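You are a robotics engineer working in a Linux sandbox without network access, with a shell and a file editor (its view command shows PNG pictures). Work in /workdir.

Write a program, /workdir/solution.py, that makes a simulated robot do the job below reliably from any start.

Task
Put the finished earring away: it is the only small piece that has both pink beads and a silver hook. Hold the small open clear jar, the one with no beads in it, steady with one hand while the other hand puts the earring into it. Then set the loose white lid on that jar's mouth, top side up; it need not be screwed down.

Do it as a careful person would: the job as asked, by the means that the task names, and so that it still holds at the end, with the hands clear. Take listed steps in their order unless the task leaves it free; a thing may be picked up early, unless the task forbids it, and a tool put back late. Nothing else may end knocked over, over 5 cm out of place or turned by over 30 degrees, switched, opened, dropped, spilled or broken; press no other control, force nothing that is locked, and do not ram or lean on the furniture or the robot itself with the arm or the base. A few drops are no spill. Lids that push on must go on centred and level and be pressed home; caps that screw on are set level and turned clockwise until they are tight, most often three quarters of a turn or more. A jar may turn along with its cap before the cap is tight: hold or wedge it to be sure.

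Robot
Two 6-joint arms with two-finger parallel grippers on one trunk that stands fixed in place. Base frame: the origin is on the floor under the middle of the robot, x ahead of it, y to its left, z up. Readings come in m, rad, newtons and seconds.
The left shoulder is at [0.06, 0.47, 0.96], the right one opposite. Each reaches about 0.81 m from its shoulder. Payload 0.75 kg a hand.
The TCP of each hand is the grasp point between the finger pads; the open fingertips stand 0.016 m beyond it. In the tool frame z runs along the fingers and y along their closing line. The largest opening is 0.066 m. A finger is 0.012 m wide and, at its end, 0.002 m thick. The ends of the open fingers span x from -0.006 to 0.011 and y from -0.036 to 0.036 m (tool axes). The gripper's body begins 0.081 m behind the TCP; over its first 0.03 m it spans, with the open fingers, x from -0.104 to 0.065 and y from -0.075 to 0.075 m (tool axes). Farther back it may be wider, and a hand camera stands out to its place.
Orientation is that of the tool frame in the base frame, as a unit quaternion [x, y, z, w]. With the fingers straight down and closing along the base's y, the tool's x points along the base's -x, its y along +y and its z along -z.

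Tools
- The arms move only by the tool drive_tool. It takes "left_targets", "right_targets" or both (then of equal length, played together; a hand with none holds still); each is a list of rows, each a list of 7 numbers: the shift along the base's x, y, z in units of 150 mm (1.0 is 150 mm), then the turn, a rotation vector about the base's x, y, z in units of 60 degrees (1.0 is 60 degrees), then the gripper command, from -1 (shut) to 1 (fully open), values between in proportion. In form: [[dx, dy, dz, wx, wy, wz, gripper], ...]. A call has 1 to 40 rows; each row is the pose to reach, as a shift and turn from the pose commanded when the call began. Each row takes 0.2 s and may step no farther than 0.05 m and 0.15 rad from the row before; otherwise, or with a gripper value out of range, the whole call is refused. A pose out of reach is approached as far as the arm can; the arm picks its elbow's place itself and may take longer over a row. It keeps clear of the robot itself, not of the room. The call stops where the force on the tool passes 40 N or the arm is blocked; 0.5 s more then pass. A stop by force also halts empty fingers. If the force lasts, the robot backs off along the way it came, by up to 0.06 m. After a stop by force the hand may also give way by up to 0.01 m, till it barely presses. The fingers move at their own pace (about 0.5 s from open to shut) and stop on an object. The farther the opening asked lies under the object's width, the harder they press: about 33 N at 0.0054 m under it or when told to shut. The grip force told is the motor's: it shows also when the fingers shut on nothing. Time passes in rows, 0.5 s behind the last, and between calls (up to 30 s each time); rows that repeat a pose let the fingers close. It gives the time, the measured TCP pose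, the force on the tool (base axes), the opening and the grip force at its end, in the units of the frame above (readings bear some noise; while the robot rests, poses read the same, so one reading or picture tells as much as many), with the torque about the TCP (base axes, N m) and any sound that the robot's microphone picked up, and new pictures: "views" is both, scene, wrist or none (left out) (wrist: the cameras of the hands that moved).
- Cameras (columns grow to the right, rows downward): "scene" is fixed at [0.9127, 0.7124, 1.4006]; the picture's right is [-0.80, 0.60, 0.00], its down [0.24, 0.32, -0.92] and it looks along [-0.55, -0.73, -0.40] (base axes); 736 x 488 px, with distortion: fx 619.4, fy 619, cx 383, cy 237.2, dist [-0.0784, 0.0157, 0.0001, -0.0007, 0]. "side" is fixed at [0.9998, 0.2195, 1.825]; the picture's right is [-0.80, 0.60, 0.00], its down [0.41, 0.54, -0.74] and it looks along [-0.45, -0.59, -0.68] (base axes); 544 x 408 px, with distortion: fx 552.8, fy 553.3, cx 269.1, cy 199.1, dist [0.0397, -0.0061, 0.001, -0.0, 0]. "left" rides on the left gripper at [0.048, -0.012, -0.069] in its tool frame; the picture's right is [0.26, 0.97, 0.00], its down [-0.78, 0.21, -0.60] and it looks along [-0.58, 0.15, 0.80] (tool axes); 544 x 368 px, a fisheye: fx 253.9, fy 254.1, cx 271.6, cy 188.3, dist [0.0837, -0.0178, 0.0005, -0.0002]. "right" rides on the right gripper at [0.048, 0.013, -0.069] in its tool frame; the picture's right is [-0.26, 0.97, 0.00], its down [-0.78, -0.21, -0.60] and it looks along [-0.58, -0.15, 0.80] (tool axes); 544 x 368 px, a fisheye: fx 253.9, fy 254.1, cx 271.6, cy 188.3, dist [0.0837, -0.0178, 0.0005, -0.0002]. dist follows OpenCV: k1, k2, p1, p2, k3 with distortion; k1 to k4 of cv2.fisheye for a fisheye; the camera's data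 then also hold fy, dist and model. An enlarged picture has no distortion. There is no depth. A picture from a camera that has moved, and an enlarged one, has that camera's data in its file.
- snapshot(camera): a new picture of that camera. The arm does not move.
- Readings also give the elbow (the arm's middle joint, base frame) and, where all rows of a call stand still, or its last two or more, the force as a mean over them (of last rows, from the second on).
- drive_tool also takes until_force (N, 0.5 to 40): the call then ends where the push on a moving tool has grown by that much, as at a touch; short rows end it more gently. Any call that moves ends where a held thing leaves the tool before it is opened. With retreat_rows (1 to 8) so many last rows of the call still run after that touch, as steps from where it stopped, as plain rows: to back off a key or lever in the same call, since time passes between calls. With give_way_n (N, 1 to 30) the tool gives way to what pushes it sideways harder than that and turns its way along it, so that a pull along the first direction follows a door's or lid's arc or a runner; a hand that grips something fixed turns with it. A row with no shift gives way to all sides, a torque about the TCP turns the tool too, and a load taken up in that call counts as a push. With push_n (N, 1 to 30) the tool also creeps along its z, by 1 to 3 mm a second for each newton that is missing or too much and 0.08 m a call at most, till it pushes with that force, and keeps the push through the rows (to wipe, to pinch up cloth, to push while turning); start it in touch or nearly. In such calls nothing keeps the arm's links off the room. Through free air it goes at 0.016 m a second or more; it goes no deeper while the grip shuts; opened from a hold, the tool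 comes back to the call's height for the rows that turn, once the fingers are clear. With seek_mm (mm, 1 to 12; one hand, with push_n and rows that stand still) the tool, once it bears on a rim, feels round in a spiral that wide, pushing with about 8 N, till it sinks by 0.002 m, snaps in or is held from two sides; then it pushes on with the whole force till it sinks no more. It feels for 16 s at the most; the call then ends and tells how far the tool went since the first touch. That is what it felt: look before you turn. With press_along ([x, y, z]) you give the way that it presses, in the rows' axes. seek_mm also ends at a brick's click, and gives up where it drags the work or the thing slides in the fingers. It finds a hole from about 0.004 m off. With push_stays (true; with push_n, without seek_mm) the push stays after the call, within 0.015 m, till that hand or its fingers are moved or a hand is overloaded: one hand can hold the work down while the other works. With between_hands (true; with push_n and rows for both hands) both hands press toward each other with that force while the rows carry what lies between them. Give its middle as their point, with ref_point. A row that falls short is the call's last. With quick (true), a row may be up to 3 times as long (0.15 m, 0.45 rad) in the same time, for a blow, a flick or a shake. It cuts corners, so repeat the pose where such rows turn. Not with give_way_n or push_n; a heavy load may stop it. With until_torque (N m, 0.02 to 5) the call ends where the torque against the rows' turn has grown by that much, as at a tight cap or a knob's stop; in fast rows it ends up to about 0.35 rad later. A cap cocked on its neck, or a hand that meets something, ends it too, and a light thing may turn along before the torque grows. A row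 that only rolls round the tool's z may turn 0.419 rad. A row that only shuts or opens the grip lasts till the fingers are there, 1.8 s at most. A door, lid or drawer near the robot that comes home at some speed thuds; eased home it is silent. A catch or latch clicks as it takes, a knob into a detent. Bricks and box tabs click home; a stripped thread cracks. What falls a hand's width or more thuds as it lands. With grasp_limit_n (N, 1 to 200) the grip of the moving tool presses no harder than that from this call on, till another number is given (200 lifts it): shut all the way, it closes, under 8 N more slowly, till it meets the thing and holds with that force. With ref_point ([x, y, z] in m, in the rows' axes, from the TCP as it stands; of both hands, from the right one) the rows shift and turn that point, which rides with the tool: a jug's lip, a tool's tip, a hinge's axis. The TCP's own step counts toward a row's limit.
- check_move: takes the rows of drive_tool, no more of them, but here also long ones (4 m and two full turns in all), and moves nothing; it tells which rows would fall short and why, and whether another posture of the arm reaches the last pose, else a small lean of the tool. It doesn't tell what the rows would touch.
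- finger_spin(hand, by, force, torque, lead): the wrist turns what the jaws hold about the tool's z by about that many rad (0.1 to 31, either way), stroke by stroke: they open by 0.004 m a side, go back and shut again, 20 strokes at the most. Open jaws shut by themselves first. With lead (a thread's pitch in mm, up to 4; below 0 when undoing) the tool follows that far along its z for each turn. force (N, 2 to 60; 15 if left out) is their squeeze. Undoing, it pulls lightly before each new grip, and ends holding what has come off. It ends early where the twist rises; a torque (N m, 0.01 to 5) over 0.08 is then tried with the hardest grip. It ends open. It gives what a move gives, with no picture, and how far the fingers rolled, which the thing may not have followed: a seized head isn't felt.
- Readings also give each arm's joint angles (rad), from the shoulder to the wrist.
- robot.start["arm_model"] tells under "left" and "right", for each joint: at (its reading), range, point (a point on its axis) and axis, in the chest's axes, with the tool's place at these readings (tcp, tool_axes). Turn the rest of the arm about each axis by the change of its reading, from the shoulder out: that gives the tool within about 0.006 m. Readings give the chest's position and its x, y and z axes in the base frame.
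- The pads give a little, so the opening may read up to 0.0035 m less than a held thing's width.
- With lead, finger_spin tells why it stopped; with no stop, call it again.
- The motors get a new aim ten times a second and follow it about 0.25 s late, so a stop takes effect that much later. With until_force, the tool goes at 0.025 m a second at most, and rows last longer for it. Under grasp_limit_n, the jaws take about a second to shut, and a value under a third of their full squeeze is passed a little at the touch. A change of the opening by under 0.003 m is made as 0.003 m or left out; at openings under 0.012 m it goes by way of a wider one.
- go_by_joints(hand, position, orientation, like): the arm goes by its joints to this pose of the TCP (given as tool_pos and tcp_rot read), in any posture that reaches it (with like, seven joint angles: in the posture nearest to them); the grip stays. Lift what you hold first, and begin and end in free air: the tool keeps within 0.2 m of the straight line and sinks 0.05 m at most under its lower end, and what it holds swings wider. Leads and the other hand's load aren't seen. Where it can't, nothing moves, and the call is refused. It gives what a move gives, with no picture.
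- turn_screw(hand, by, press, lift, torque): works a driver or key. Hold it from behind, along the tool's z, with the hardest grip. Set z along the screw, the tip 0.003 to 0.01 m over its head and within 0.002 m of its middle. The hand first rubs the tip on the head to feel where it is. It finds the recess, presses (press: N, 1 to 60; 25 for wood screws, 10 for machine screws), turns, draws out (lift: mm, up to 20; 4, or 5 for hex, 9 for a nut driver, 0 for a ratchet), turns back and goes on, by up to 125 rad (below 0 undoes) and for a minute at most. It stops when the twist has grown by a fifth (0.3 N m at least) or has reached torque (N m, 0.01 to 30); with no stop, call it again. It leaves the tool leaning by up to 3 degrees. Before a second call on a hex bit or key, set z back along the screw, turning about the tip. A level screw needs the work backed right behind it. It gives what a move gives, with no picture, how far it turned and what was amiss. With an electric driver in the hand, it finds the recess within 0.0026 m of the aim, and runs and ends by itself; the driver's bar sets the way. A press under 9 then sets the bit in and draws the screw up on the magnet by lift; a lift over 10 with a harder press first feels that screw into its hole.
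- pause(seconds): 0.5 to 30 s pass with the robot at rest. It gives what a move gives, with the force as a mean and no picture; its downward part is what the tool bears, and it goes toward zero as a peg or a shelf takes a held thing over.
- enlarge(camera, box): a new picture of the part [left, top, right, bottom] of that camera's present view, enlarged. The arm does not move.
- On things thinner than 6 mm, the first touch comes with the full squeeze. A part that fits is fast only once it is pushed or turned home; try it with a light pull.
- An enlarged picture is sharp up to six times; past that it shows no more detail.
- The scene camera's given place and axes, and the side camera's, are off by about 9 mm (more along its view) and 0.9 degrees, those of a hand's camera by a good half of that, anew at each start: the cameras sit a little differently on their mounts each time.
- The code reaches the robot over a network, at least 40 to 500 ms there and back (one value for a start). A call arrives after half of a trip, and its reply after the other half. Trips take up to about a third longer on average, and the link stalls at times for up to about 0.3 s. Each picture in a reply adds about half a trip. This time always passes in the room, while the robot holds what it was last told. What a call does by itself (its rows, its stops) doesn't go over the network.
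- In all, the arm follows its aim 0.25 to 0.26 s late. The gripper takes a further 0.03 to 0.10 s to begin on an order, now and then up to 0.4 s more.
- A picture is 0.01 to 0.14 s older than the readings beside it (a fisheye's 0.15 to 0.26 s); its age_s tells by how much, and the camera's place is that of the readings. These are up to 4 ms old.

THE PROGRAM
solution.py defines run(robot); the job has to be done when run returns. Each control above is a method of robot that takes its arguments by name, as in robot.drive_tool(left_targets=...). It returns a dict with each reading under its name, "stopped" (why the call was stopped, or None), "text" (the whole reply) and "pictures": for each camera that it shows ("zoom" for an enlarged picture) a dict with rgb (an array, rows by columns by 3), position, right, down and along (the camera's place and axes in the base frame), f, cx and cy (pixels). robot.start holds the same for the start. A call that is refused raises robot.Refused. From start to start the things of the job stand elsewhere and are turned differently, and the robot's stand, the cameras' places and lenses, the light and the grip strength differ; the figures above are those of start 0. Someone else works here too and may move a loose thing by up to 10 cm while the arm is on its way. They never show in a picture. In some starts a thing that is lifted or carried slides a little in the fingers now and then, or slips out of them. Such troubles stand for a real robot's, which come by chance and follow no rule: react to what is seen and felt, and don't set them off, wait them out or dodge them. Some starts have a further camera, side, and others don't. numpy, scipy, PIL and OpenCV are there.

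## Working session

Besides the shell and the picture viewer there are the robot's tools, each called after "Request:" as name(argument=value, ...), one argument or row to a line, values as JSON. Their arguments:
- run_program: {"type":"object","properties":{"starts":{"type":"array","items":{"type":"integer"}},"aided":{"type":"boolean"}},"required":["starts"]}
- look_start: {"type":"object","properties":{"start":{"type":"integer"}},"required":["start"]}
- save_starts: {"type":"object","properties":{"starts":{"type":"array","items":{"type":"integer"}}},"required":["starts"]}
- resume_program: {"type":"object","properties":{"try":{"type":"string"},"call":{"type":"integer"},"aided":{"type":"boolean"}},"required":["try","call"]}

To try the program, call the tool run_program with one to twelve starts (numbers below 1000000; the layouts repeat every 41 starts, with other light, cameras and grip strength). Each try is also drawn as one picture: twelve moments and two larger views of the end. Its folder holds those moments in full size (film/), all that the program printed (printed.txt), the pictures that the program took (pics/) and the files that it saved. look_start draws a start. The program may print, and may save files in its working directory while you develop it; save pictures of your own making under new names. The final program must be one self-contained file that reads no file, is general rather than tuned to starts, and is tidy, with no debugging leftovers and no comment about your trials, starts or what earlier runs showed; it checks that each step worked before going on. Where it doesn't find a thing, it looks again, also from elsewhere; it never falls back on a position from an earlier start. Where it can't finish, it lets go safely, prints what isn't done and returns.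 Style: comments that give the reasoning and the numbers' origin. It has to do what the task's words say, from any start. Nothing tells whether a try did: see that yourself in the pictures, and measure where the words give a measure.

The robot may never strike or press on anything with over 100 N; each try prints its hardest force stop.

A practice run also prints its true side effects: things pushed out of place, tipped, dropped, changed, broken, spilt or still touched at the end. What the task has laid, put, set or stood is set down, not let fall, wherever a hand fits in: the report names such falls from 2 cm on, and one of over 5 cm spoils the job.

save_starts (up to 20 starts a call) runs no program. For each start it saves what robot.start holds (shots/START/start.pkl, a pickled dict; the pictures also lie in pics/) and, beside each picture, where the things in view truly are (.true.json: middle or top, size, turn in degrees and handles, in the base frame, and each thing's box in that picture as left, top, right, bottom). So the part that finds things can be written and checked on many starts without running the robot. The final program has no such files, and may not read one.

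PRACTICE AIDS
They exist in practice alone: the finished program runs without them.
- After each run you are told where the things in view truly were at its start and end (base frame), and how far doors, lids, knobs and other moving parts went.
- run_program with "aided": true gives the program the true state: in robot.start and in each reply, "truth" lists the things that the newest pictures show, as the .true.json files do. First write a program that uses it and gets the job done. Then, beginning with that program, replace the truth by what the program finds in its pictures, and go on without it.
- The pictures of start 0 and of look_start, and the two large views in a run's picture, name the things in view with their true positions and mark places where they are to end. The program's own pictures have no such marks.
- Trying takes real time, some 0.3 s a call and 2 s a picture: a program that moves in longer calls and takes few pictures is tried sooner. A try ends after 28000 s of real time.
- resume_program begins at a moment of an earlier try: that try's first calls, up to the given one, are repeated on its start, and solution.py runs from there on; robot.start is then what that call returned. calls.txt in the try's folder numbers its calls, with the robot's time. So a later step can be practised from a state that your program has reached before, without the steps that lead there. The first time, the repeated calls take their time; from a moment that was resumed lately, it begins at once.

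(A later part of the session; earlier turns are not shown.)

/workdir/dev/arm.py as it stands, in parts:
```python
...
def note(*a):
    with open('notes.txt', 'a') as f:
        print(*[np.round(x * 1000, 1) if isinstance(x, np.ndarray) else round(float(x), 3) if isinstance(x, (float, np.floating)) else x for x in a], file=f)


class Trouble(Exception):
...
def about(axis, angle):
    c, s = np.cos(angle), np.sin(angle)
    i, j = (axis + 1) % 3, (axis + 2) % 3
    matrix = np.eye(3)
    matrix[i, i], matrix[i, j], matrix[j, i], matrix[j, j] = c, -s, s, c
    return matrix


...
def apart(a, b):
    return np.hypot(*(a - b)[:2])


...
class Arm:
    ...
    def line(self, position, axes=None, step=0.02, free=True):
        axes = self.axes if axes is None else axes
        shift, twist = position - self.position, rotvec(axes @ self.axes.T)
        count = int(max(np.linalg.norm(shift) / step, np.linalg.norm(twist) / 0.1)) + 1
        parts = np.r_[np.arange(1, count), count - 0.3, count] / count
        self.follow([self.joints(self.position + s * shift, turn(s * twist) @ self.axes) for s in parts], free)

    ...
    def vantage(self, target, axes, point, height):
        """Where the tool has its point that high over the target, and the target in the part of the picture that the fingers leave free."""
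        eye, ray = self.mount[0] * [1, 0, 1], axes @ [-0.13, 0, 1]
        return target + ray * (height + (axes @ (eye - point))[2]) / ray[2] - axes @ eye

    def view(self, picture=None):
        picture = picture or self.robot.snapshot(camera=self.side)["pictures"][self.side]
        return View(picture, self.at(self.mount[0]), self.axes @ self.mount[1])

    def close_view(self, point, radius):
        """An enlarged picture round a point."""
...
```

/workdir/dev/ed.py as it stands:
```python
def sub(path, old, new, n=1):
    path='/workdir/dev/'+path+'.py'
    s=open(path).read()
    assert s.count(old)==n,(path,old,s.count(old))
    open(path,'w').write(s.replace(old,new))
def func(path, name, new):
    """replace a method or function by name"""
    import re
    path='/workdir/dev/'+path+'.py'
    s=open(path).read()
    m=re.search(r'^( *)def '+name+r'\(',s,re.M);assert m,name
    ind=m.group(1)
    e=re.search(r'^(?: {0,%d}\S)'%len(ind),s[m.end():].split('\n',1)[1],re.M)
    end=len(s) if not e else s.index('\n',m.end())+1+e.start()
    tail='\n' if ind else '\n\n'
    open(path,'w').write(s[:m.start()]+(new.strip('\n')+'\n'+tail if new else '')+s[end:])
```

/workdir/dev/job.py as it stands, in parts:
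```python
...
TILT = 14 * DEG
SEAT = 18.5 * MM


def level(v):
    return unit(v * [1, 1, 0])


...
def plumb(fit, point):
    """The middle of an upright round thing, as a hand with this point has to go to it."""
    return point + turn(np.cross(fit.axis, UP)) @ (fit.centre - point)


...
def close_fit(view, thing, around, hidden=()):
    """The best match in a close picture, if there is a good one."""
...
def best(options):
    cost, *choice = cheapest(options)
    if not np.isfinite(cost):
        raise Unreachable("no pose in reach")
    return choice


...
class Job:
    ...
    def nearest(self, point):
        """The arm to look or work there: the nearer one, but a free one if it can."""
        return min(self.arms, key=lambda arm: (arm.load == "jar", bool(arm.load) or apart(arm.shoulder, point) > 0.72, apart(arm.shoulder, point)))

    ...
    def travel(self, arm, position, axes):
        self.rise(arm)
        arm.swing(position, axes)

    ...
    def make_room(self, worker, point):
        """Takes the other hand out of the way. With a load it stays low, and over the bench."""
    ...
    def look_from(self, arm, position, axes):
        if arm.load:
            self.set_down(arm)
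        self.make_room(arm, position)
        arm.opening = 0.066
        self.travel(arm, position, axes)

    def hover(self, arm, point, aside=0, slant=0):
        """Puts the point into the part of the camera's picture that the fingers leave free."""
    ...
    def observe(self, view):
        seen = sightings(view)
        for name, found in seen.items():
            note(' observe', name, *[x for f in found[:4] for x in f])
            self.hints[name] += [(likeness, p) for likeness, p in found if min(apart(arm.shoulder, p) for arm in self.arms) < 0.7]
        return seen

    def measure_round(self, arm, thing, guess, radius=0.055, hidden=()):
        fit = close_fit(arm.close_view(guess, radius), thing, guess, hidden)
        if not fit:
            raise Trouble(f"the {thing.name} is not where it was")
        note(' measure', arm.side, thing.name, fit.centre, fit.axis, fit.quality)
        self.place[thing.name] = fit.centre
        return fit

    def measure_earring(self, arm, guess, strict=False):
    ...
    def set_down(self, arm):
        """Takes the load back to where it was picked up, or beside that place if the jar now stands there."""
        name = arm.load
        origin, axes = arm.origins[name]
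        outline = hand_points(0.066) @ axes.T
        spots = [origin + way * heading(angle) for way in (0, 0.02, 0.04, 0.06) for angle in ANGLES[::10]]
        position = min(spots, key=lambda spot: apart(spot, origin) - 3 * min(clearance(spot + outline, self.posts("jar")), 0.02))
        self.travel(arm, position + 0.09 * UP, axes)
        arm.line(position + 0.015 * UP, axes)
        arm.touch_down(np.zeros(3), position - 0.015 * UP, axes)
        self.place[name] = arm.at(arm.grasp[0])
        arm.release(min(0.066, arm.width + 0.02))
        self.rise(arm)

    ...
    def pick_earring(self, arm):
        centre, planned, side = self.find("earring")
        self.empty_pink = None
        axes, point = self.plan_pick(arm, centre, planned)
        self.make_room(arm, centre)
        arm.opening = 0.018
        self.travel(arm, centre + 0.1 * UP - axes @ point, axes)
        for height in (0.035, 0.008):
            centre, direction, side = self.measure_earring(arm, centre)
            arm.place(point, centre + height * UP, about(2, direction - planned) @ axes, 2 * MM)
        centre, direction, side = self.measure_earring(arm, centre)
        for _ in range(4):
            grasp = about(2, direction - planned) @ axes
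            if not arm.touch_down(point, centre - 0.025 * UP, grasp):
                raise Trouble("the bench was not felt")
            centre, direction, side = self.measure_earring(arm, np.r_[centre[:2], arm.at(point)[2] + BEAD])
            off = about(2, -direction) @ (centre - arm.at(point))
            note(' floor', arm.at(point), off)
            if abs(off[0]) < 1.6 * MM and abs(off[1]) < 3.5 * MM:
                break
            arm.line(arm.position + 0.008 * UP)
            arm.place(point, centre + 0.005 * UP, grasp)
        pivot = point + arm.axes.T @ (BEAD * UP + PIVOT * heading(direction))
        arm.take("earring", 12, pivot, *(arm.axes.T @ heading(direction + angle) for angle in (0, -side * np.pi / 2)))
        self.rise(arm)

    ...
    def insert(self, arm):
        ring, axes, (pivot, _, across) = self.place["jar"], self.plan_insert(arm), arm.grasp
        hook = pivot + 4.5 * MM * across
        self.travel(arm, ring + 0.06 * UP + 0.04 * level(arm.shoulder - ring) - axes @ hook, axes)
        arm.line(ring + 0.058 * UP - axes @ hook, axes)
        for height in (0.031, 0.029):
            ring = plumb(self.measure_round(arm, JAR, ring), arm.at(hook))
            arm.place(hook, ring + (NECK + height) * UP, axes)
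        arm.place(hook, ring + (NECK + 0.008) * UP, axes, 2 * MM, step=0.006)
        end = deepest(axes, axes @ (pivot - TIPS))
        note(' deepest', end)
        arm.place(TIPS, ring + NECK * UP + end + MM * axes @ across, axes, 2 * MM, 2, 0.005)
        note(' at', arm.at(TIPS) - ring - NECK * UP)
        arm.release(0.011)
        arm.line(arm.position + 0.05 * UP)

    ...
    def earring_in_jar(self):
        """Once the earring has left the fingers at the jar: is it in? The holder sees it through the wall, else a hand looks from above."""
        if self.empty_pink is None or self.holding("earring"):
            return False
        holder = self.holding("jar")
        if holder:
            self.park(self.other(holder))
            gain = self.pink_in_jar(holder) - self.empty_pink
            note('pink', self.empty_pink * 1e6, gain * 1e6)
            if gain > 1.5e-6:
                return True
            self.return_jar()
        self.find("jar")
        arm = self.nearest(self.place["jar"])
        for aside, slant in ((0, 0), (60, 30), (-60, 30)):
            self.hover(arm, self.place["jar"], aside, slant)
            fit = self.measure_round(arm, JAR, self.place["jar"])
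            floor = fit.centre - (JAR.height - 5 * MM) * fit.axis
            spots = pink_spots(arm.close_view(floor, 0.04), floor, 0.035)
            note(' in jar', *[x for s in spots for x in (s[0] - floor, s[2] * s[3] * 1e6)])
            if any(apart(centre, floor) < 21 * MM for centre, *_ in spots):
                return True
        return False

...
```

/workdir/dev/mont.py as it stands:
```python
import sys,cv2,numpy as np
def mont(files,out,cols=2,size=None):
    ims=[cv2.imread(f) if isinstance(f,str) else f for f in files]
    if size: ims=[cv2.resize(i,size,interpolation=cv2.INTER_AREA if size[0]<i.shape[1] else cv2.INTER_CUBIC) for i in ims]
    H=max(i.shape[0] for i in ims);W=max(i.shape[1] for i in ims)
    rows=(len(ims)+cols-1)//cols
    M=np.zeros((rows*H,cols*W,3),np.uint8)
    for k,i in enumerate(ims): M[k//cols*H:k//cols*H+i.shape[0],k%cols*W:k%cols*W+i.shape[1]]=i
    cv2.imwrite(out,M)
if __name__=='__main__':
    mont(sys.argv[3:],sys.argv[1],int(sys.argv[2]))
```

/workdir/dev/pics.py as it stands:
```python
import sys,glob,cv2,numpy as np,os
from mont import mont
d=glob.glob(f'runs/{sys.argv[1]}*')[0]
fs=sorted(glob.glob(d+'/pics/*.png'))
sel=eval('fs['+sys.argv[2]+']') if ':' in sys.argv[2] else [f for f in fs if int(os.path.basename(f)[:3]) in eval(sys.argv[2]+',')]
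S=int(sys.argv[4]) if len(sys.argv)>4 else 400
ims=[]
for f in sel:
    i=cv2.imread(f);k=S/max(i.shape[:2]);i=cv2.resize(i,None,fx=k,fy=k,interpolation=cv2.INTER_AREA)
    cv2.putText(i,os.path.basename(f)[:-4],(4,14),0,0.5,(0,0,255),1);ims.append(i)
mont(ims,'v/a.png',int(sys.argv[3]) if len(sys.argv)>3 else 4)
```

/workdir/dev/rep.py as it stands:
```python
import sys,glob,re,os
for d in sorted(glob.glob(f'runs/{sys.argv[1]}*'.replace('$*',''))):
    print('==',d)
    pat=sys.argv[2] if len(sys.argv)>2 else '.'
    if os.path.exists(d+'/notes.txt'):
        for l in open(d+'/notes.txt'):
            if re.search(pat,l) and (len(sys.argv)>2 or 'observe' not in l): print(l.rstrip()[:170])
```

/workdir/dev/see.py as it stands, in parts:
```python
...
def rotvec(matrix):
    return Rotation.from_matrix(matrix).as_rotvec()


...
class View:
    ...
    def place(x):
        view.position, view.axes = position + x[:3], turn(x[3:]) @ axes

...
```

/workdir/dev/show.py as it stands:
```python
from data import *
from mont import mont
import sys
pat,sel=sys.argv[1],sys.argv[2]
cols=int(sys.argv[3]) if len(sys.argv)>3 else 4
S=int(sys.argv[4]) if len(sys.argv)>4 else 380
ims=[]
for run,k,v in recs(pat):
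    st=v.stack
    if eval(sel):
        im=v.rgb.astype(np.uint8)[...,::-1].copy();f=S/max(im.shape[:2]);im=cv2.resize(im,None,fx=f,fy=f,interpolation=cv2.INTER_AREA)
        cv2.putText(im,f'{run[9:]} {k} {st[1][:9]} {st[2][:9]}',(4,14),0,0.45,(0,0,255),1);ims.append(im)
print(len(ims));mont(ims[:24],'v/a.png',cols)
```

View /workdir/v/a.png

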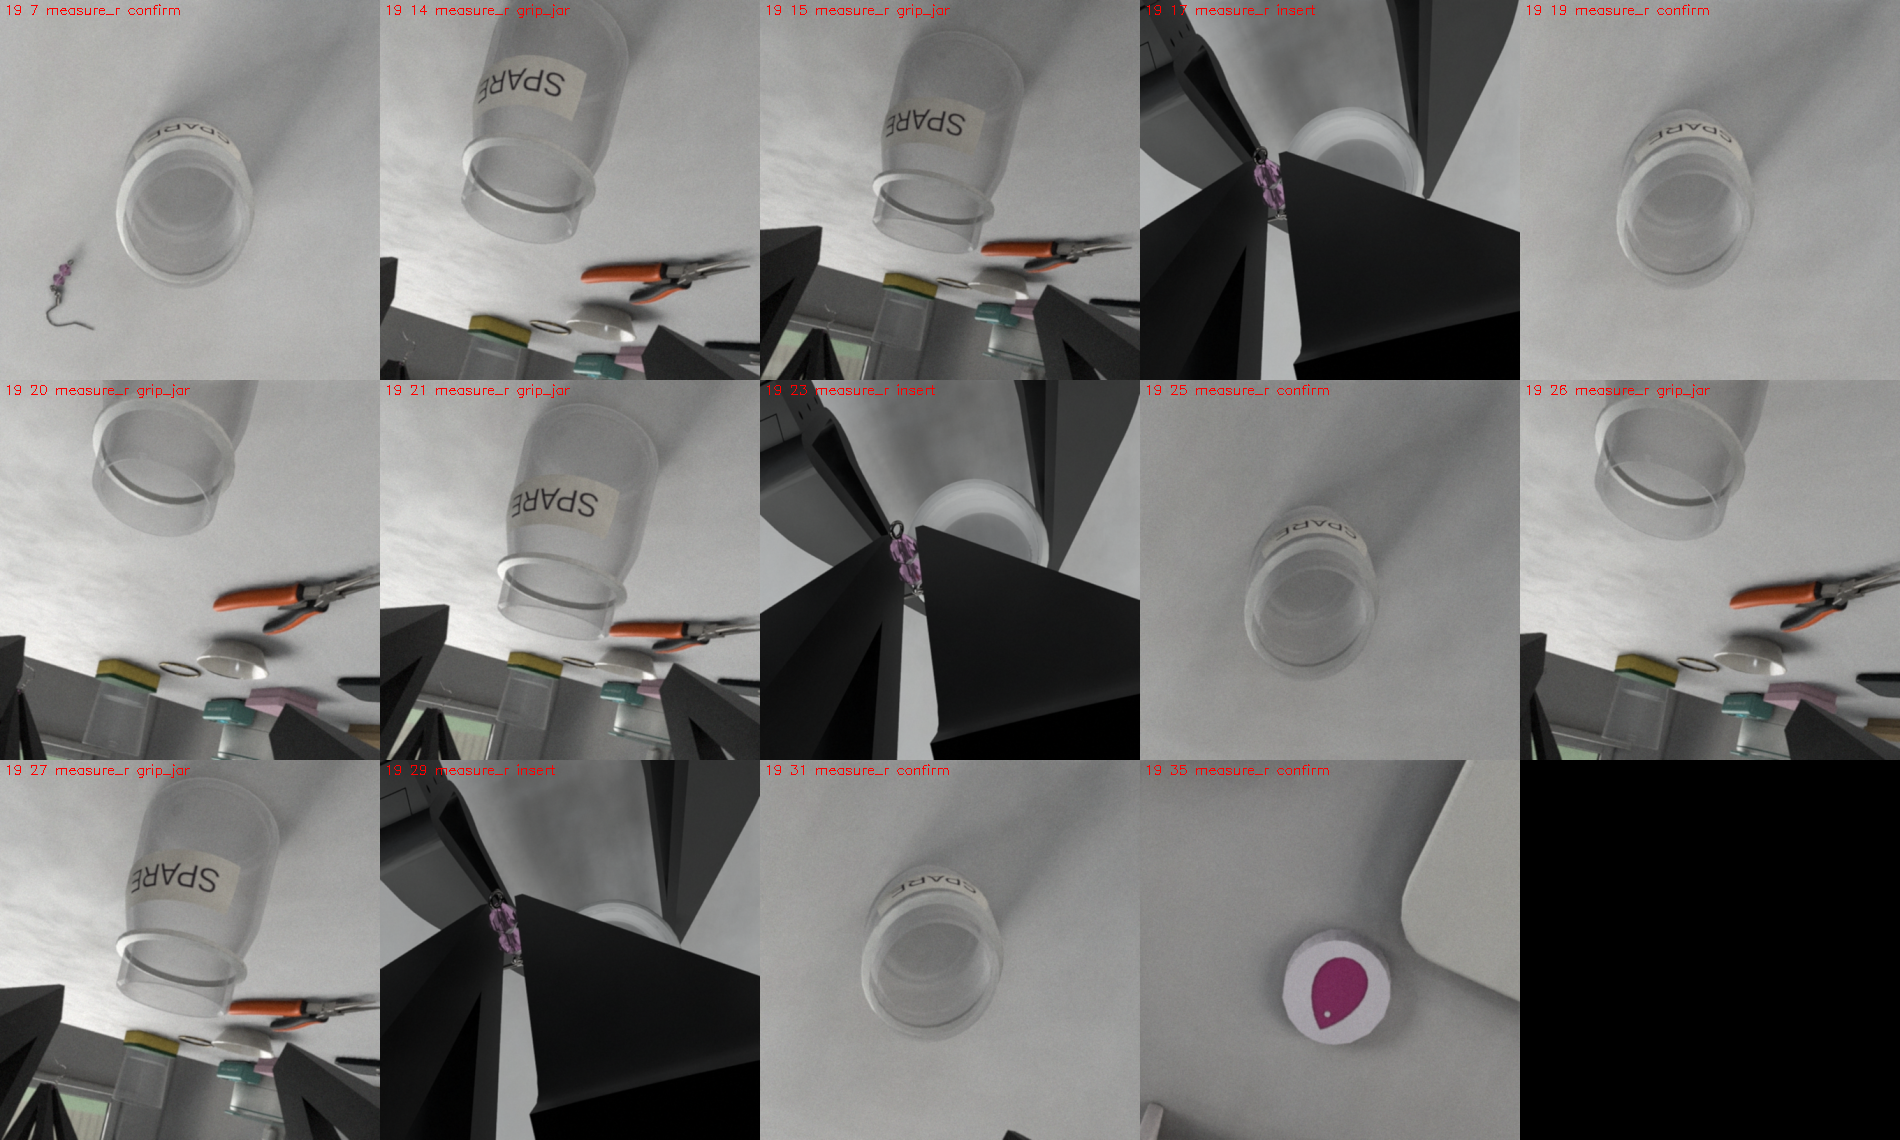

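```bash
cd /workdir && python dev/rep.py '041_start22' | grep -v observe | cut -c1-170 | head -40; grep -n -B12 -A8 -m1 STOP runs/041_start22/drive.txt | cut -c1-190; python dev/show.py 041_start20 "'insert' in st" 4 380; cp v/a.png v/b.png; python dev/pics.py 041_start22 "slice(-8,None)" 4 400
```

```text
== runs/041_start22
   qualities [0.88, 0.86, 0.9, 0.9]
 measure left lid [430.5 199.6 775. ] [-28.7   9.2 999.5] 0.9
 measure earring [ 394.8 -131.6  763. ] 0.947 0.008 4.447 -1
   qualities [0.89, 0.88, 0.89, 0.89]
 measure right jar [472.  -87.1 810.5] [ 41.  -20.4 999. ] 0.894
   qualities [0.89, 0.89, 0.89, 0.89]
 measure right jar [471.7 -86.9 811. ] [ 41.3 -28.1 998.8] 0.894
bring jar [-8. 48. -0.] 0.049
hold plan ('right', 20, 55, 0.17)
   qualities [0.92, 0.93, 0.92, 0.92]
 measure right jar [481.4 -97.  810.7] [-18.6   1.1 999.8] 0.927
   qualities [0.9, 0.9, 0.9, 0.41]
 measure right jar [481.1 -96.7 809.4] [-21.7   4.  999.8] 0.902
 take jar 0.044
 measure earring [ 395.7 -130.8  763. ] 0.957 0.007 4.435 -1
pick plan (0, 20, 0, 0, 0.04)
 measure earring [ 393.2 -132.3  763. ] 0.967 0.006 4.425 -1
 measure earring [ 395.6 -134.8  763. ] 0.971 0.007 4.427 -1
 measure earring [ 396.4 -136.2  763. ] 0.981 0.027 4.402 -1
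 measure earring [ 396.1 -136.9  766.1] 0.974 0.043 4.374 -1
 floor [ 394.4 -137.4  763.1] [-1.   1.4  3. ]
 take earring 0.005
hold plan ('left', -20, 55, 0.19)
   qualities [0.3, 0.33, 0.29, 0.29, 0.27, 0.32, 0.27, 0.39, 0.36, 0.25, 0.29, 0.25, 0.3, 0.3]
!! the jar is not where it was
   qualities [0.52, 0.61, 0.5, 0.36, 0.34, 0.38, 0.33, 0.34, 0.29, 0.31, 0.29, 0.31, 0.32, 0.31]
!! the left hand was stopped: stopped in row 4 (left hand): the force on the tool passed its limit at 40 N (the readings are from after the stop); the commanded pose is n
   qualities [0.58, 0.47, 0.33, 0.33, 0.32, 0.34, 0.31, 0.33, 0.27, 0.34, 0.26, 0.23, 0.3, 0.25]
 measure left jar [ 513.6 -106.   834.4] [ -30.8 -152.6  987.8] 0.582
!! the right hand was stopped: right hand out of reach, approached as far as the arm can
!! the left hand was stopped: left hand out of reach, approached as far as the arm can
!! the left hand was stopped: left hand out of reach, approached as far as the arm can
!! the left hand was stopped: left hand out of reach, approached as far as the arm can
!! the right hand was stopped: right hand out of reach, approached as far as the arm can
!! the right hand was stopped: right hand out of reach, approached as far as the arm can
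!! the right hand was stopped: right hand out of reach, approached as far as the arm can
!! the right hand was stopped: right hand out of reach, approached as far as the arm can
!! the right hand was stopped: right hand out of reach, approached as far as the arm can
!! the right hand was stopped: right hand out of reach, approached as far as the arm can
34-106.0 r line/touch_dow/pick_earr/stow_earr [ 397.  -131.1  777.4] aim [ 4  3 -7] q [ 0.85  0.47  0.93 -0.14  1.44 -0.38] F [-16.8, -17.9, 11.7] [0.2, -0.2, 0.4] w 0.0184 
35-107.2 r rest/touch_dow/pick_earr/stow_earr [ 396.4 -131.5  777.8] aim [5 6 9] q [ 0.85  0.47  0.93 -0.14  1.45 -0.38] F [-2.9, -3.4, -1.5] [-0.4, -1.2, -0.2] w 0.018 
36-109.7 r grip/take/pick_earr/stow_earr [ 396.8 -131.3  778. ] aim [5 5 8] q [ 0.85  0.47  0.93 -0.14  1.44 -0.38] F [4.8, 3.2, 0.3] [-0.2, -0.2, -1.1] w 0.0051 
37-112.4 r line/rise/pick_earr/stow_earr [ 396.9 -130.9  878.3] aim [3 4 8] q [ 0.84  0.61  0.84 -0.13  1.67 -0.41] F [4.7, 4.6, -0.9] [-0.5, -0.4, 0.0] w 0.0051 
38-116.2 r swing/travel/make_room/stow_earr [ 399.  -245.3  886.7] aim [3 2 1] q [ 0.58  1.09  1.6   0.    1.05 -0.01] F [3.3, 2.3, -0.9] [-0.3, 0.1, -0.1] w 0.005 
39-121.5 l swing/travel/grip_jar/stow_earr [451.6 -11.3 855.3] aim [ 5 -4 10] q [-0.76  0.69  1.32 -1.34  0.41  1.62] F [-1.3, 1.0, -0.5] [1.4, 1.2, -1.0] w 0.066 
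40-124.8 l rest/retreat/retreat [452.  -11.4 855.8] aim [ 5 -4  9] q [-0.76  0.69  1.32 -1.34  0.42  1.62] F [-0.9, -1.0, -1.0] [-2.6, -0.7, -2.4] w 0.066 
41-126.7 l line/rise/retreat/retreat [452.6 -12.8 885. ] aim [ 4 -3  8] q [-0.76  0.74  1.3  -1.21  0.43  1.48] F [-0.4, -0.7, -0.5] [-1.5, -0.9, -1.9] w 0.066 
42-127.8 r rest/retreat/retreat [ 398.4 -245.9  886.8] aim [3 2 1] q [ 0.59  1.1   1.6  -0.    1.05 -0.01] F [-1.4, -0.7, -1.1] [0.0, -0.7, -1.6] w 0.005 
43-132.0 l swing/travel/look_from/hover [449. -27. 937.] aim [ 4 -3 10] q [-0.9   0.71  0.88 -0.04  0.86  0.03] F [-4.2, 5.0, -2.6] [-0.9, -0.9, -1.8] w 0.066 
44-135.8 l swing/travel/look_from/hover [480.4 -68.2 934.9] aim [ 3 -2 11] q [-0.9   0.63  0.84 -0.03  0.57  0.02] F [4.3, -6.1, 0.7] [-0.3, 0.2, -1.1] w 0.066 
45-141.9 r swing/travel/set_down/look_from [ 418.6 -172.5  882.7] aim [2 2 2] q [ 0.74  0.76  1.08 -0.11  1.46 -0.25] F [-11.2, -15.7, 0.0] [0.6, -1.8, 1.0] w 0.005 
46:143.3 l swing/travel/look_from/find [465.9 -54.6 939.7] aim [ 3 -2 11] q [-0.91  0.67  0.86 -0.01  0.68  0.02] F [-4.8, 7.3, 0.9] [5.2, 4.8, 1.5] w 0.066 STOP
47-145.8 l rest/retreat/retreat [465.9 -55.8 940.4] aim [ 3 -1 10] q [-0.91  0.67  0.86 -0.02  0.68  0.02] F [-4.2, 3.6, 3.2] [2.4, 1.5, 0.3] w 0.066 
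48-147.0 r rest/retreat/retreat [ 412.3 -163.5  881.7] aim [ 9 -7  3] q [ 0.76  0.76  1.08 -0.11  1.46 -0.26] F [2.0, 2.2, 0.6] [-2.7, 4.0, 2.6] w 0.005 
49-149.5 r swing/travel/make_room/look_from [ 406.1 -209.3  884.2] aim [ 9 -7  0] q [ 0.65  1.01  1.47  0.    1.09 -0.01] F [2.4, 0.8, -0.8] [-3.2, 3.4, 1.9] w 0.005 
50-151.5 l swing/travel/look_from/hover [454.7 -19.8 925.4] aim [ 4 -1 20] q [-0.89  0.69  0.87  0.    0.87 -0.01] F [-7.9, 8.9, -4.8] [-3.5, -2.9, -1.0] w 0.066 
51-155.7 r swing/travel/make_room/look_from [ 405.6 -260.   884.4] aim [ 9 -7  0] q [ 0.55  1.08  1.59 -0.    1.06 -0.  ] F [4.7, 3.8, 1.0] [-4.7, 5.1, -2.7] w 0.005 
52-158.0 l swing/travel/look_from/hover [473.1 -64.  925.5] aim [ 5  0 25] q [-0.91  0.64  0.9  -0.03  0.54  0.03] F [-2.1, 3.6, -3.5] [4.1, 2.2, 0.6] w 0.066 
53-164.5 r swing/travel/set_down/look_from [ 414.5 -159.3  878.1] aim [10 -7  0] q [ 0.76  0.72  1.03 -0.1   1.49 -0.25] F [-13.0, -19.8, -0.5] [1.9, -1.7, -1.8] w 0.005 
54-165.6 l rest/retreat/retreat [475.2 -62.5 926. ] aim [ 2 -3 20] q [-0.91  0.64  0.9  -0.02  0.54  0.04] F [3.7, -3.5, 2.2] [-12.3, -19.1, -0.1] w 0.0657 
4Traceback (most recent call last):
  File "/workdir/dev/pics.py", line 11, in <module>
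    mont(ims,'v/a.png',int(sys.argv[3]) if len(sys.argv)>3 else 4)
    ~~~~^^^^^^^^^^^^^^^^^^^^^^^^^^^^^^^^^^^^^^^^^^^^^^^^^^^^^^^^^^
  File "/workdir/dev/mont.py", line 5, in mont
    H=max(i.shape[0] for i in ims);W=max(i.shape[1] for i in ims)
ValueError: max() iterable argument is empty
```

View /workdir/v/b.png

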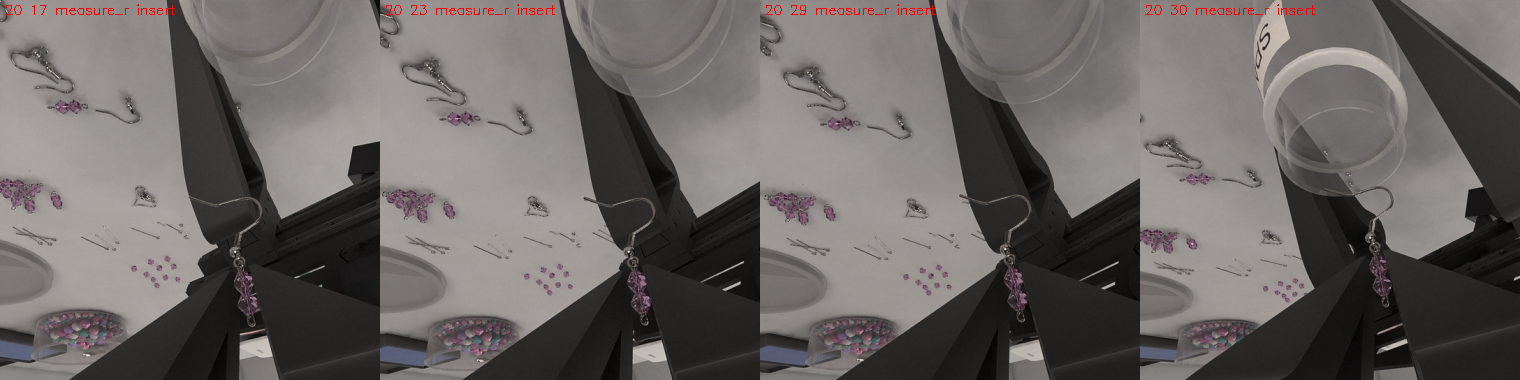

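View /workdir/runs/041_start22/film.png

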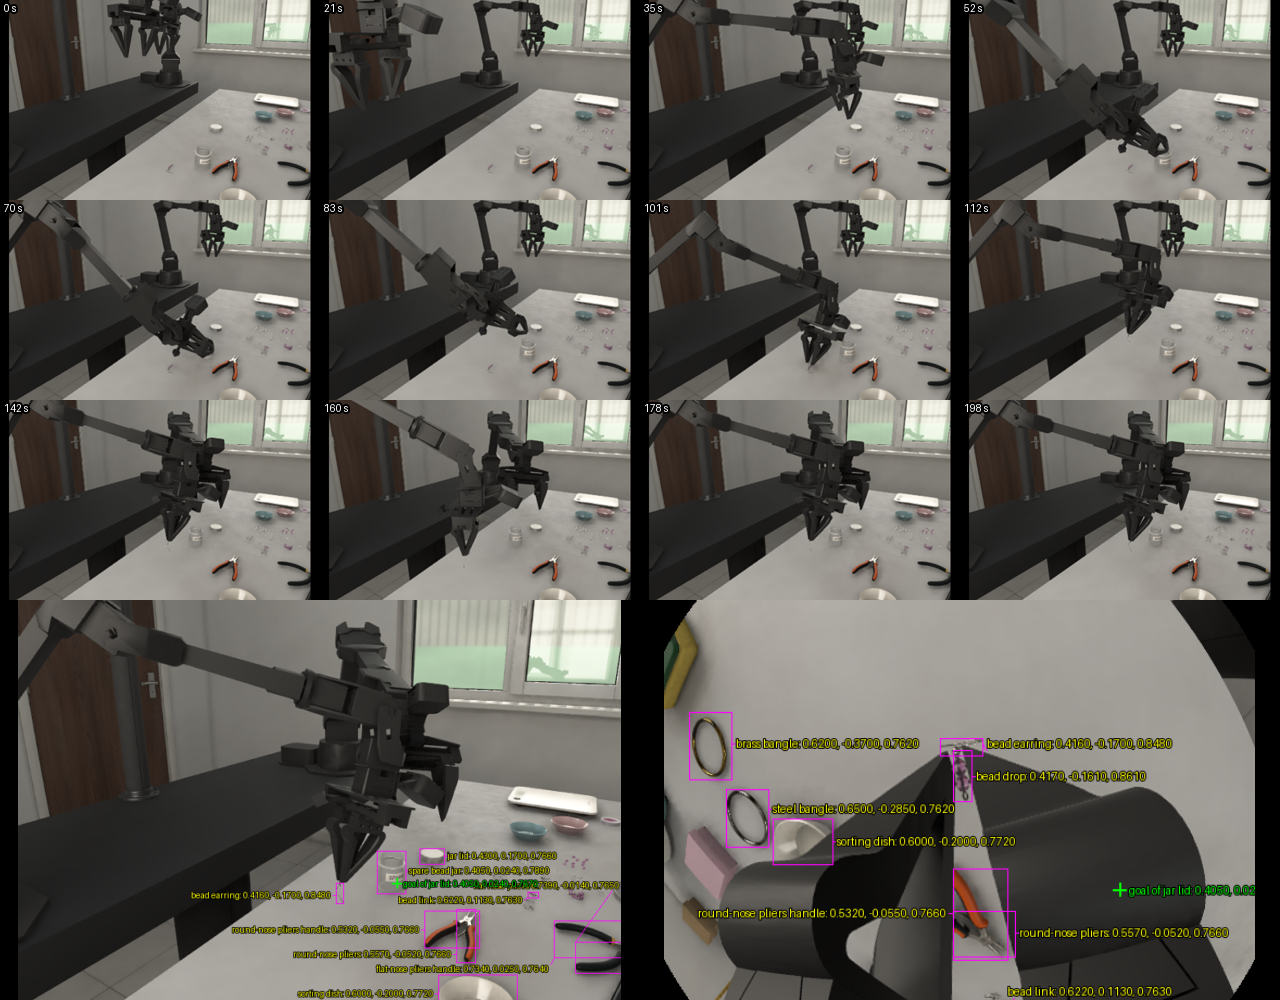

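```bash
cd /workdir && python dev/rep.py '041_start22' | grep -A16 -m1 '!!' | cut -c1-220; grep -h "insert plan" runs/03[5-7]*/notes.txt runs/04*/notes.txt | awk '{print $4}' | sort -n | uniq -c; grep -h "pick plan" runs/03[5-7]*/notes.txt runs/04*/notes.txt | cut -d' ' -f3,4| sort -n | uniq -c; python dev/show.py 041_start22 "k>=18 and k<24" 3 544
```

```text
!! the jar is not where it was
   qualities [0.52, 0.61, 0.5, 0.36, 0.34, 0.38, 0.33, 0.34, 0.29, 0.31, 0.29, 0.31, 0.32, 0.31]
!! the left hand was stopped: stopped in row 4 (left hand): the force on the tool passed its limit at 40 N (the readings are from after the stop); the commanded pose is n
   qualities [0.58, 0.47, 0.33, 0.33, 0.32, 0.34, 0.31, 0.33, 0.27, 0.34, 0.26, 0.23, 0.3, 0.25]
 measure left jar [ 513.6 -106.   834.4] [ -30.8 -152.6  987.8] 0.582
!! the right hand was stopped: right hand out of reach, approached as far as the arm can
!! the left hand was stopped: left hand out of reach, approached as far as the arm can
!! the left hand was stopped: left hand out of reach, approached as far as the arm can
!! the left hand was stopped: left hand out of reach, approached as far as the arm can
!! the right hand was stopped: right hand out of reach, approached as far as the arm can
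!! the right hand was stopped: right hand out of reach, approached as far as the arm can
!! the right hand was stopped: right hand out of reach, approached as far as the arm can
!! the right hand was stopped: right hand out of reach, approached as far as the arm can
!! the right hand was stopped: right hand out of reach, approached as far as the arm can
!! the right hand was stopped: right hand out of reach, approached as far as the arm can
      3 -35,
     22 35,
     13 40,
      1 (0, 0,
      2 (0, 10,
      2 (0, 15,
     10 (0, 20,
     15 (0, 25,
      1 (1, 5,
6
```

View /workdir/v/a.png

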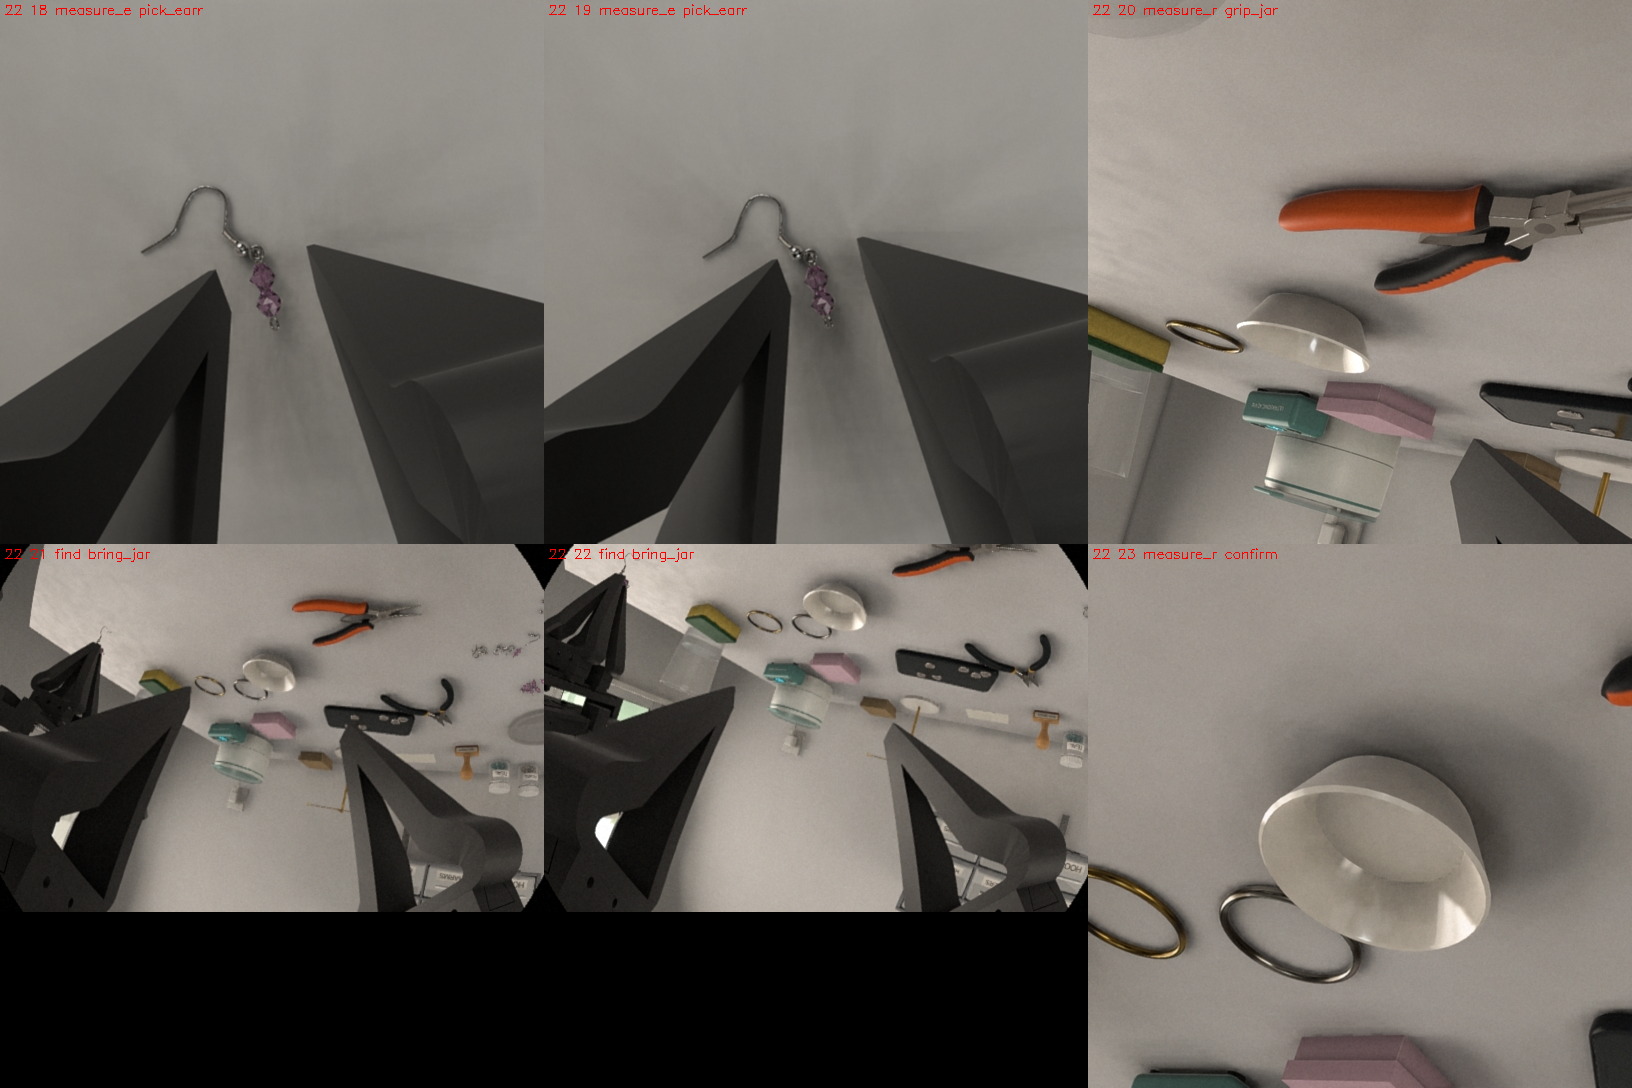

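```bash
cd /workdir && cat > dev/t31.py <<'E'
import glob,re,numpy as np
rows=[]
for f in sorted(glob.glob('runs/04*/notes.txt')+glob.glob('runs/03[6-7]*/notes.txt')):
    for l in open(f):
        m=re.match(r' measure (left|right) (jar|lid) \[(.*?)\] \[(.*?)\] ([\d.]+)',l)
        if m:
            c=np.array(m[3].split(),float);a=np.array(m[4].split(),float)/1000
            rows.append((f.split('/')[1],m[2],c[2],np.degrees(np.arccos(min(1,a[2]))),float(m[5])))
for th in ('jar','lid'):
    r=[x for x in rows if x[1]==th and x[2]<850]
    z,t,q=np.array([x[2:] for x in r]).T
    print(th,len(r),'z',np.percentile(z,[0,1,5,50,95,99,100]),'tilt',np.percentile(t,[50,95,99,100]).round(1),'q',np.percentile(q,[0,1,5,10,25,50]))
    print([(x[0][9:],x[2],round(x[3]),x[4]) for x in r if x[4]<0.66 or x[3]>9 or abs(x[2]-np.median(z))>11])
E
python dev/t31.py; grep -h "observe jar" runs/041*/notes.txt | cut -c1-110 | sed -n 1,40p
```

```text
jar 221 z [796.7  797.12 799.6  807.3  816.8  819.46 834.4 ] tilt [2.4 6.9 7.6 9. ] q [0.195  0.5394 0.61   0.685  0.779  0.848 ]
[('0', np.float64(803.4), 9, 0.195), ('12', np.float64(819.3), 3, 0.866), ('3', np.float64(818.7), 7, 0.877), ('7', np.float64(806.8), 3, 0.587), ('7', np.float64(807.5), 2, 0.61), ('7', np.float64(799.6), 7, 0.618), ('7', np.float64(800.1), 6, 0.615), ('7', np.float64(800.9), 6, 0.612), ('7', np.float64(807.6), 6, 0.617), ('7', np.float64(801.4), 8, 0.597), ('7', np.float64(806.9), 6, 0.539), ('10', np.float64(810.4), 2, 0.597), ('13', np.float64(800.4), 3, 0.657), ('14', np.float64(819.5), 5, 0.827), ('19', np.float64(808.1), 2, 0.601), ('19', np.float64(803.7), 3, 0.629), ('19', np.float64(817.1), 7, 0.541), ('19', np.float64(802.9), 3, 0.539), ('19', np.float64(805.9), 2, 0.591), ('19', np.float64(806.6), 1, 0.582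), ('20', np.float64(818.4), 5, 0.863), ('20', np.float64(820.8), 5, 0.823), ('22', np.float64(834.4), 9, 0.582)]
lid 97 z [768.8   769.088 770.44  775.1   780.56  825.092 829.7  ] tilt [ 3.   8.4 15.3 18.5] q [0.363   0.46956 0.8176  0.856   0.889   0.911  ]
[('1', np.float64(829.7), 7, 0.867), ('1', np.float64(824.9), 9, 0.933), ('1', np.float64(824.4), 10, 0.933), ('7', np.float64(787.3), 18, 0.474), ('7', np.float64(780.4), 7, 0.363), ('7', np.float64(781.2), 15, 0.542), ('15', np.float64(775.9), 13, 0.789)]
 observe jar 0.192 [414.6 -71.5 805.6]
 observe jar 0.181 [424.1 -86.4 805.6]
 observe jar 0.245 [409.8 -50.3 805.6]
 observe jar 0.191 [760.4 560.5 805.6]
 observe jar 0.099 [840.9 344.5 805.6]
 observe jar 0.14 [422.1 -82.4 805.6]
 observe jar 0.291 [418.7 -79.4 805.6] 0.096 [ 567.2 -212.8  805.6]
 observe jar 0.294 [422.1 -74.9 805.6]
 observe jar 0.271 [419.  -78.9 805.6]
 observe jar 0.203 [411.5 -50.3 805.6]
 observe jar 0.253 [ 445.1 -108.   805.6]
 observe jar 0.162 [ 417.2 -105.2  805.6] 0.1 [ 574.3 -373.   805.6]
 observe jar
 observe jar
 observe jar 0.444 [425.6 -95.4 805.6]
 observe jar
 observe jar
 observe jar 0.391 [354.9  54.1 805.6]
 observe jar 0.375 [353.2  55.9 805.6]
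 observe jar 0.358 [358.7  60.2 805.6]
 observe jar
 observe jar 0.473 [361.4  59.1 805.6] 0.095 [ 546.9 -236.6  805.6]
 observe jar
 observe jar 0.398 [360.1  59.1 805.6] 0.101 [ 555.6 -231.9  805.6]
 observe jar 0.396 [346.  -76.1 805.6]
 observe jar 0.214 [350.5 -69.3 805.6]
 observe jar
 observe jar 0.456 [346.7 -72.9 805.6]
 observe jar 0.439 [348.3 -70.9 805.6]
 observe jar 0.42 [346.9 -73.4 805.6]
 observe jar
 observe jar 0.271 [388.9 108.3 805.6]
 observe jar 0.333 [386.2  89.  805.6]
 observe jar 0.382 [388.6  96.4 805.6] 0.107 [625.2 454.4 805.6]
 observe jar 0.242 [382.8  82.  805.6] 0.094 [ 570.9 -195.   805.6]
 observe jar 0.343 [387.1  97.  805.6] 0.112 [ 562.3 -132.5  805.6]
 observe jar 0.11 [ 570.9 -195.1  805.6] 0.097 [383.7  79.2 805.6]
 observe jar 0.367 [386.3  96.9 805.6] 0.105 [ 563.5 -134.3  805.6]
 observe jar 0.365 [388.8  95.4 805.6] 0.101 [624.4 455.4 805.6]
 observe jar
```

```bash
cd /workdir && python - <<'E'
import sys; sys.path.insert(0,'dev')
from ed import *
sub('job',"""        self.travel(arm, centre + 0.1 * UP - axes @ point, axes)
        for height in (0.035, 0.008):
            centre, direction, side = self.measure_earring(arm, centre)
            arm.place(point, centre + height * UP, about(2, direction - planned) @ axes, 2 * MM)
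""","""        self.travel(arm, arm.vantage(centre, axes, point, 0.09), axes)
        for back in (0.03, 0):
            centre, direction, side = self.measure_earring(arm, centre)
            grasp = about(2, direction - planned) @ axes
            arm.place(point, centre + 0.008 * UP - back * grasp[:, 2], grasp, 2 * MM)
""")
sub('job',"""        self.travel(arm, ring + 0.06 * UP + 0.04 * level(arm.shoulder - ring) - axes @ hook, axes)
        arm.line(ring + 0.058 * UP - axes @ hook, axes)
        for height in (0.031, 0.029):
            ring = plumb(self.measure_round(arm, JAR, ring), arm.at(hook))
            arm.place(hook, ring + (NECK + height) * UP, axes)
""","""        self.travel(arm, arm.vantage(ring, axes, hook, 0.08) + 0.02 * level(arm.shoulder - ring), axes)
        for height in (0.08, 0.043):
            arm.line(arm.vantage(ring, axes, hook, height), axes)
            ring = plumb(self.measure_round(arm, JAR, ring), arm.at(hook))
        arm.place(hook, ring + (NECK + 0.029) * UP, axes)
""")
func('job','confirm','''
    def spot(self, arm, name, guess):
        """The likeliest sighting within the 10 cm that a thing may be moved. The picture shows little on the arm's side of its aim, so a second look goes there."""
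        for back in (0, 0.08):
            self.hover(arm, guess + back * level(arm.shoulder - guess))
            near = [(apart(p, guess) - 0.1 * likeness, p) for likeness, p in self.observe(arm.view())[name] if likeness > 0.13 and apart(p, guess) < 0.13]
            if near:
                return best(near)[0]
        return guess

    def confirm(self, name, guess):
        arm = self.nearest(guess)
        seen = self.spot(arm, name, guess)
        self.hover(arm, seen)
        if name == "earring":
            return self.measure_earring(arm, seen, strict=True)
        if name == "lid":
            return self.measure_round(arm, LID, seen)
        for look in LOOKS:
            self.hover(arm, seen, *look)
            fit = close_fit(arm.close_view(seen, 0.055), JAR, seen)
            if fit and fit.quality > 0.62 and abs(fit.centre[2] - BENCH - JAR.height - 4 * MM) < 0.018:
                note(' measure', arm.side, 'jar', fit.centre, fit.axis, fit.quality)
                self.place["jar"] = fit.centre
                return fit
        raise Trouble("that is not the jar")
''')
sub('job',"""        arm.opening = 0.066
        self.travel(arm, position, axes)
""","""        arm.opening = 0.066
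        if np.linalg.norm(position - arm.position) > 0.03 or np.linalg.norm(rotvec(axes @ arm.axes.T)) > 0.2 or arm.width < 0.06:
            self.travel(arm, position, axes)
""")
sub('job',"""for aside, slant in ((0, 0), (60, 30), (-60, 30)):
            self.hover(arm, self.place["jar"], aside, slant)""","""for look in LOOKS:
            self.hover(arm, self.place["jar"], *look)""")
sub('job',"SEAT = 18.5 * MM\n","SEAT = 18.5 * MM\nLOOKS = (0, 0), (60, 30), (-60, 30)\n")
sub('job',"""        self.travel(arm, position + 0.09 * UP, axes)
        arm.line(position + 0.015 * UP, axes)""","""        self.make_room(arm, position)
        self.travel(arm, position + 0.09 * UP, axes)
        arm.line(position + 0.015 * UP, axes)""")
E
python -c "
import sys; sys.path.insert(0,'dev'); import job"; grep -h "observe" runs/041_start19/notes.txt | grep -v "jar$\|lid$\|earring$" | cut -c1-130 | head -30
```

```text
 observe jar 0.158 [350.8  14.2 805.6]
 observe lid 0.802 [391.9 121.5 772. ]
 observe earring 0.244 [ 628.4 -125.8  763. ] 0.182 [598.6 -92.9 763. ] 0.755 [344.3 -46.6 763. ] 0.304 [559.5 -31.  763. ]
 observe jar 0.277 [338.7  14.4 805.6]
 observe lid 0.729 [373.2 122.8 772. ]
 observe earring 0.895 [335.2 -47.3 763. ]
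 observe jar 0.265 [343.2  17.5 805.6]
 observe lid 0.884 [384.9 122.7 772. ]
 observe earring 0.133 [ 313.7 -196.6  763. ] 0.098 [ 453.7 -192.4  763. ] 0.13 [ 435.6 -182.4  763. ] 0.072 [ 421.5 -137.4  763. 
 observe jar 0.233 [339.9  13.8 805.6]
 observe lid 0.736 [374.1 121.7 772. ]
 observe earring 0.912 [336.  -47.8 763. ] 0.303 [570.   74.7 763. ] 0.299 [625.3 124.4 763. ] 0.218 [620.3 230.1 763. ]
 observe jar 0.249 [345.4  12.5 805.6]
 observe lid 0.737 [387.8 120.5 772. ] 0.375 [ 550.5 -251.6  772. ] 0.259 [ 589.5 -330.5  772. ] 0.262 [ 587.8 -331.   772. ]
 observe earring 0.743 [ 333.1 -272.3  763. ] 0.812 [338.5 -47.7 763. ] 0.387 [586.4  60.6 763. ] 0.307 [647.6 107.8 763. ]
 observe jar 0.271 [339.3  13.4 805.6]
 observe lid 0.749 [373.8 121.6 772. ]
 observe earring 0.936 [335.7 -47.9 763. ] 0.344 [569.7  74.8 763. ] 0.271 [624.9 124.5 763. ] 0.115 [619.1 229.5 763. ]
 observe jar 0.142 [347.3  11.2 805.6]
 observe lid 0.627 [388.  120.5 772. ] 0.478 [ 588.4 -328.7  772. ] 0.252 [ 490.5 -129.9  772. ] 0.291 [ 548.9 -250.4  772. ]
 observe earring 0.142 [ 273.9 -359.9  763. ] 0.232 [586.1  60.4 763. ] 0.203 [647.1  90.7 763. ] 0.308 [645.7 106.7 763. ]
 observe jar 0.125 [347.9   9.6 805.6] 0.115 [343.   11.6 805.6]
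 observe lid 0.61 [388.  120.3 772. ] 0.373 [ 590.  -328.3  772. ] 0.289 [ 548.6 -252.4  772. ]
 observe earring 0.307 [586.6  60.  763. ] 0.249 [645.  106.8 763. ]
 observe jar 0.146 [350.8   8.5 805.6]
 observe lid 0.766 [388.  120.7 772. ] 0.538 [ 591.7 -328.4  772. ] 0.355 [ 549.4 -250.9  772. ]
 observe earring 0.824 [586.1  60.7 763. ]
 observe jar 0.128 [349.3  10.9 805.6]
 observe lid 0.772 [387.2 123.3 772. ]
 observe earring 0.134 [ 341.6 -158.3  763. ] 0.327 [581.9  62.3 763. ] 0.242 [635.5 130.6 763. ] 0.346 [654.3 250.5 763. ]
```

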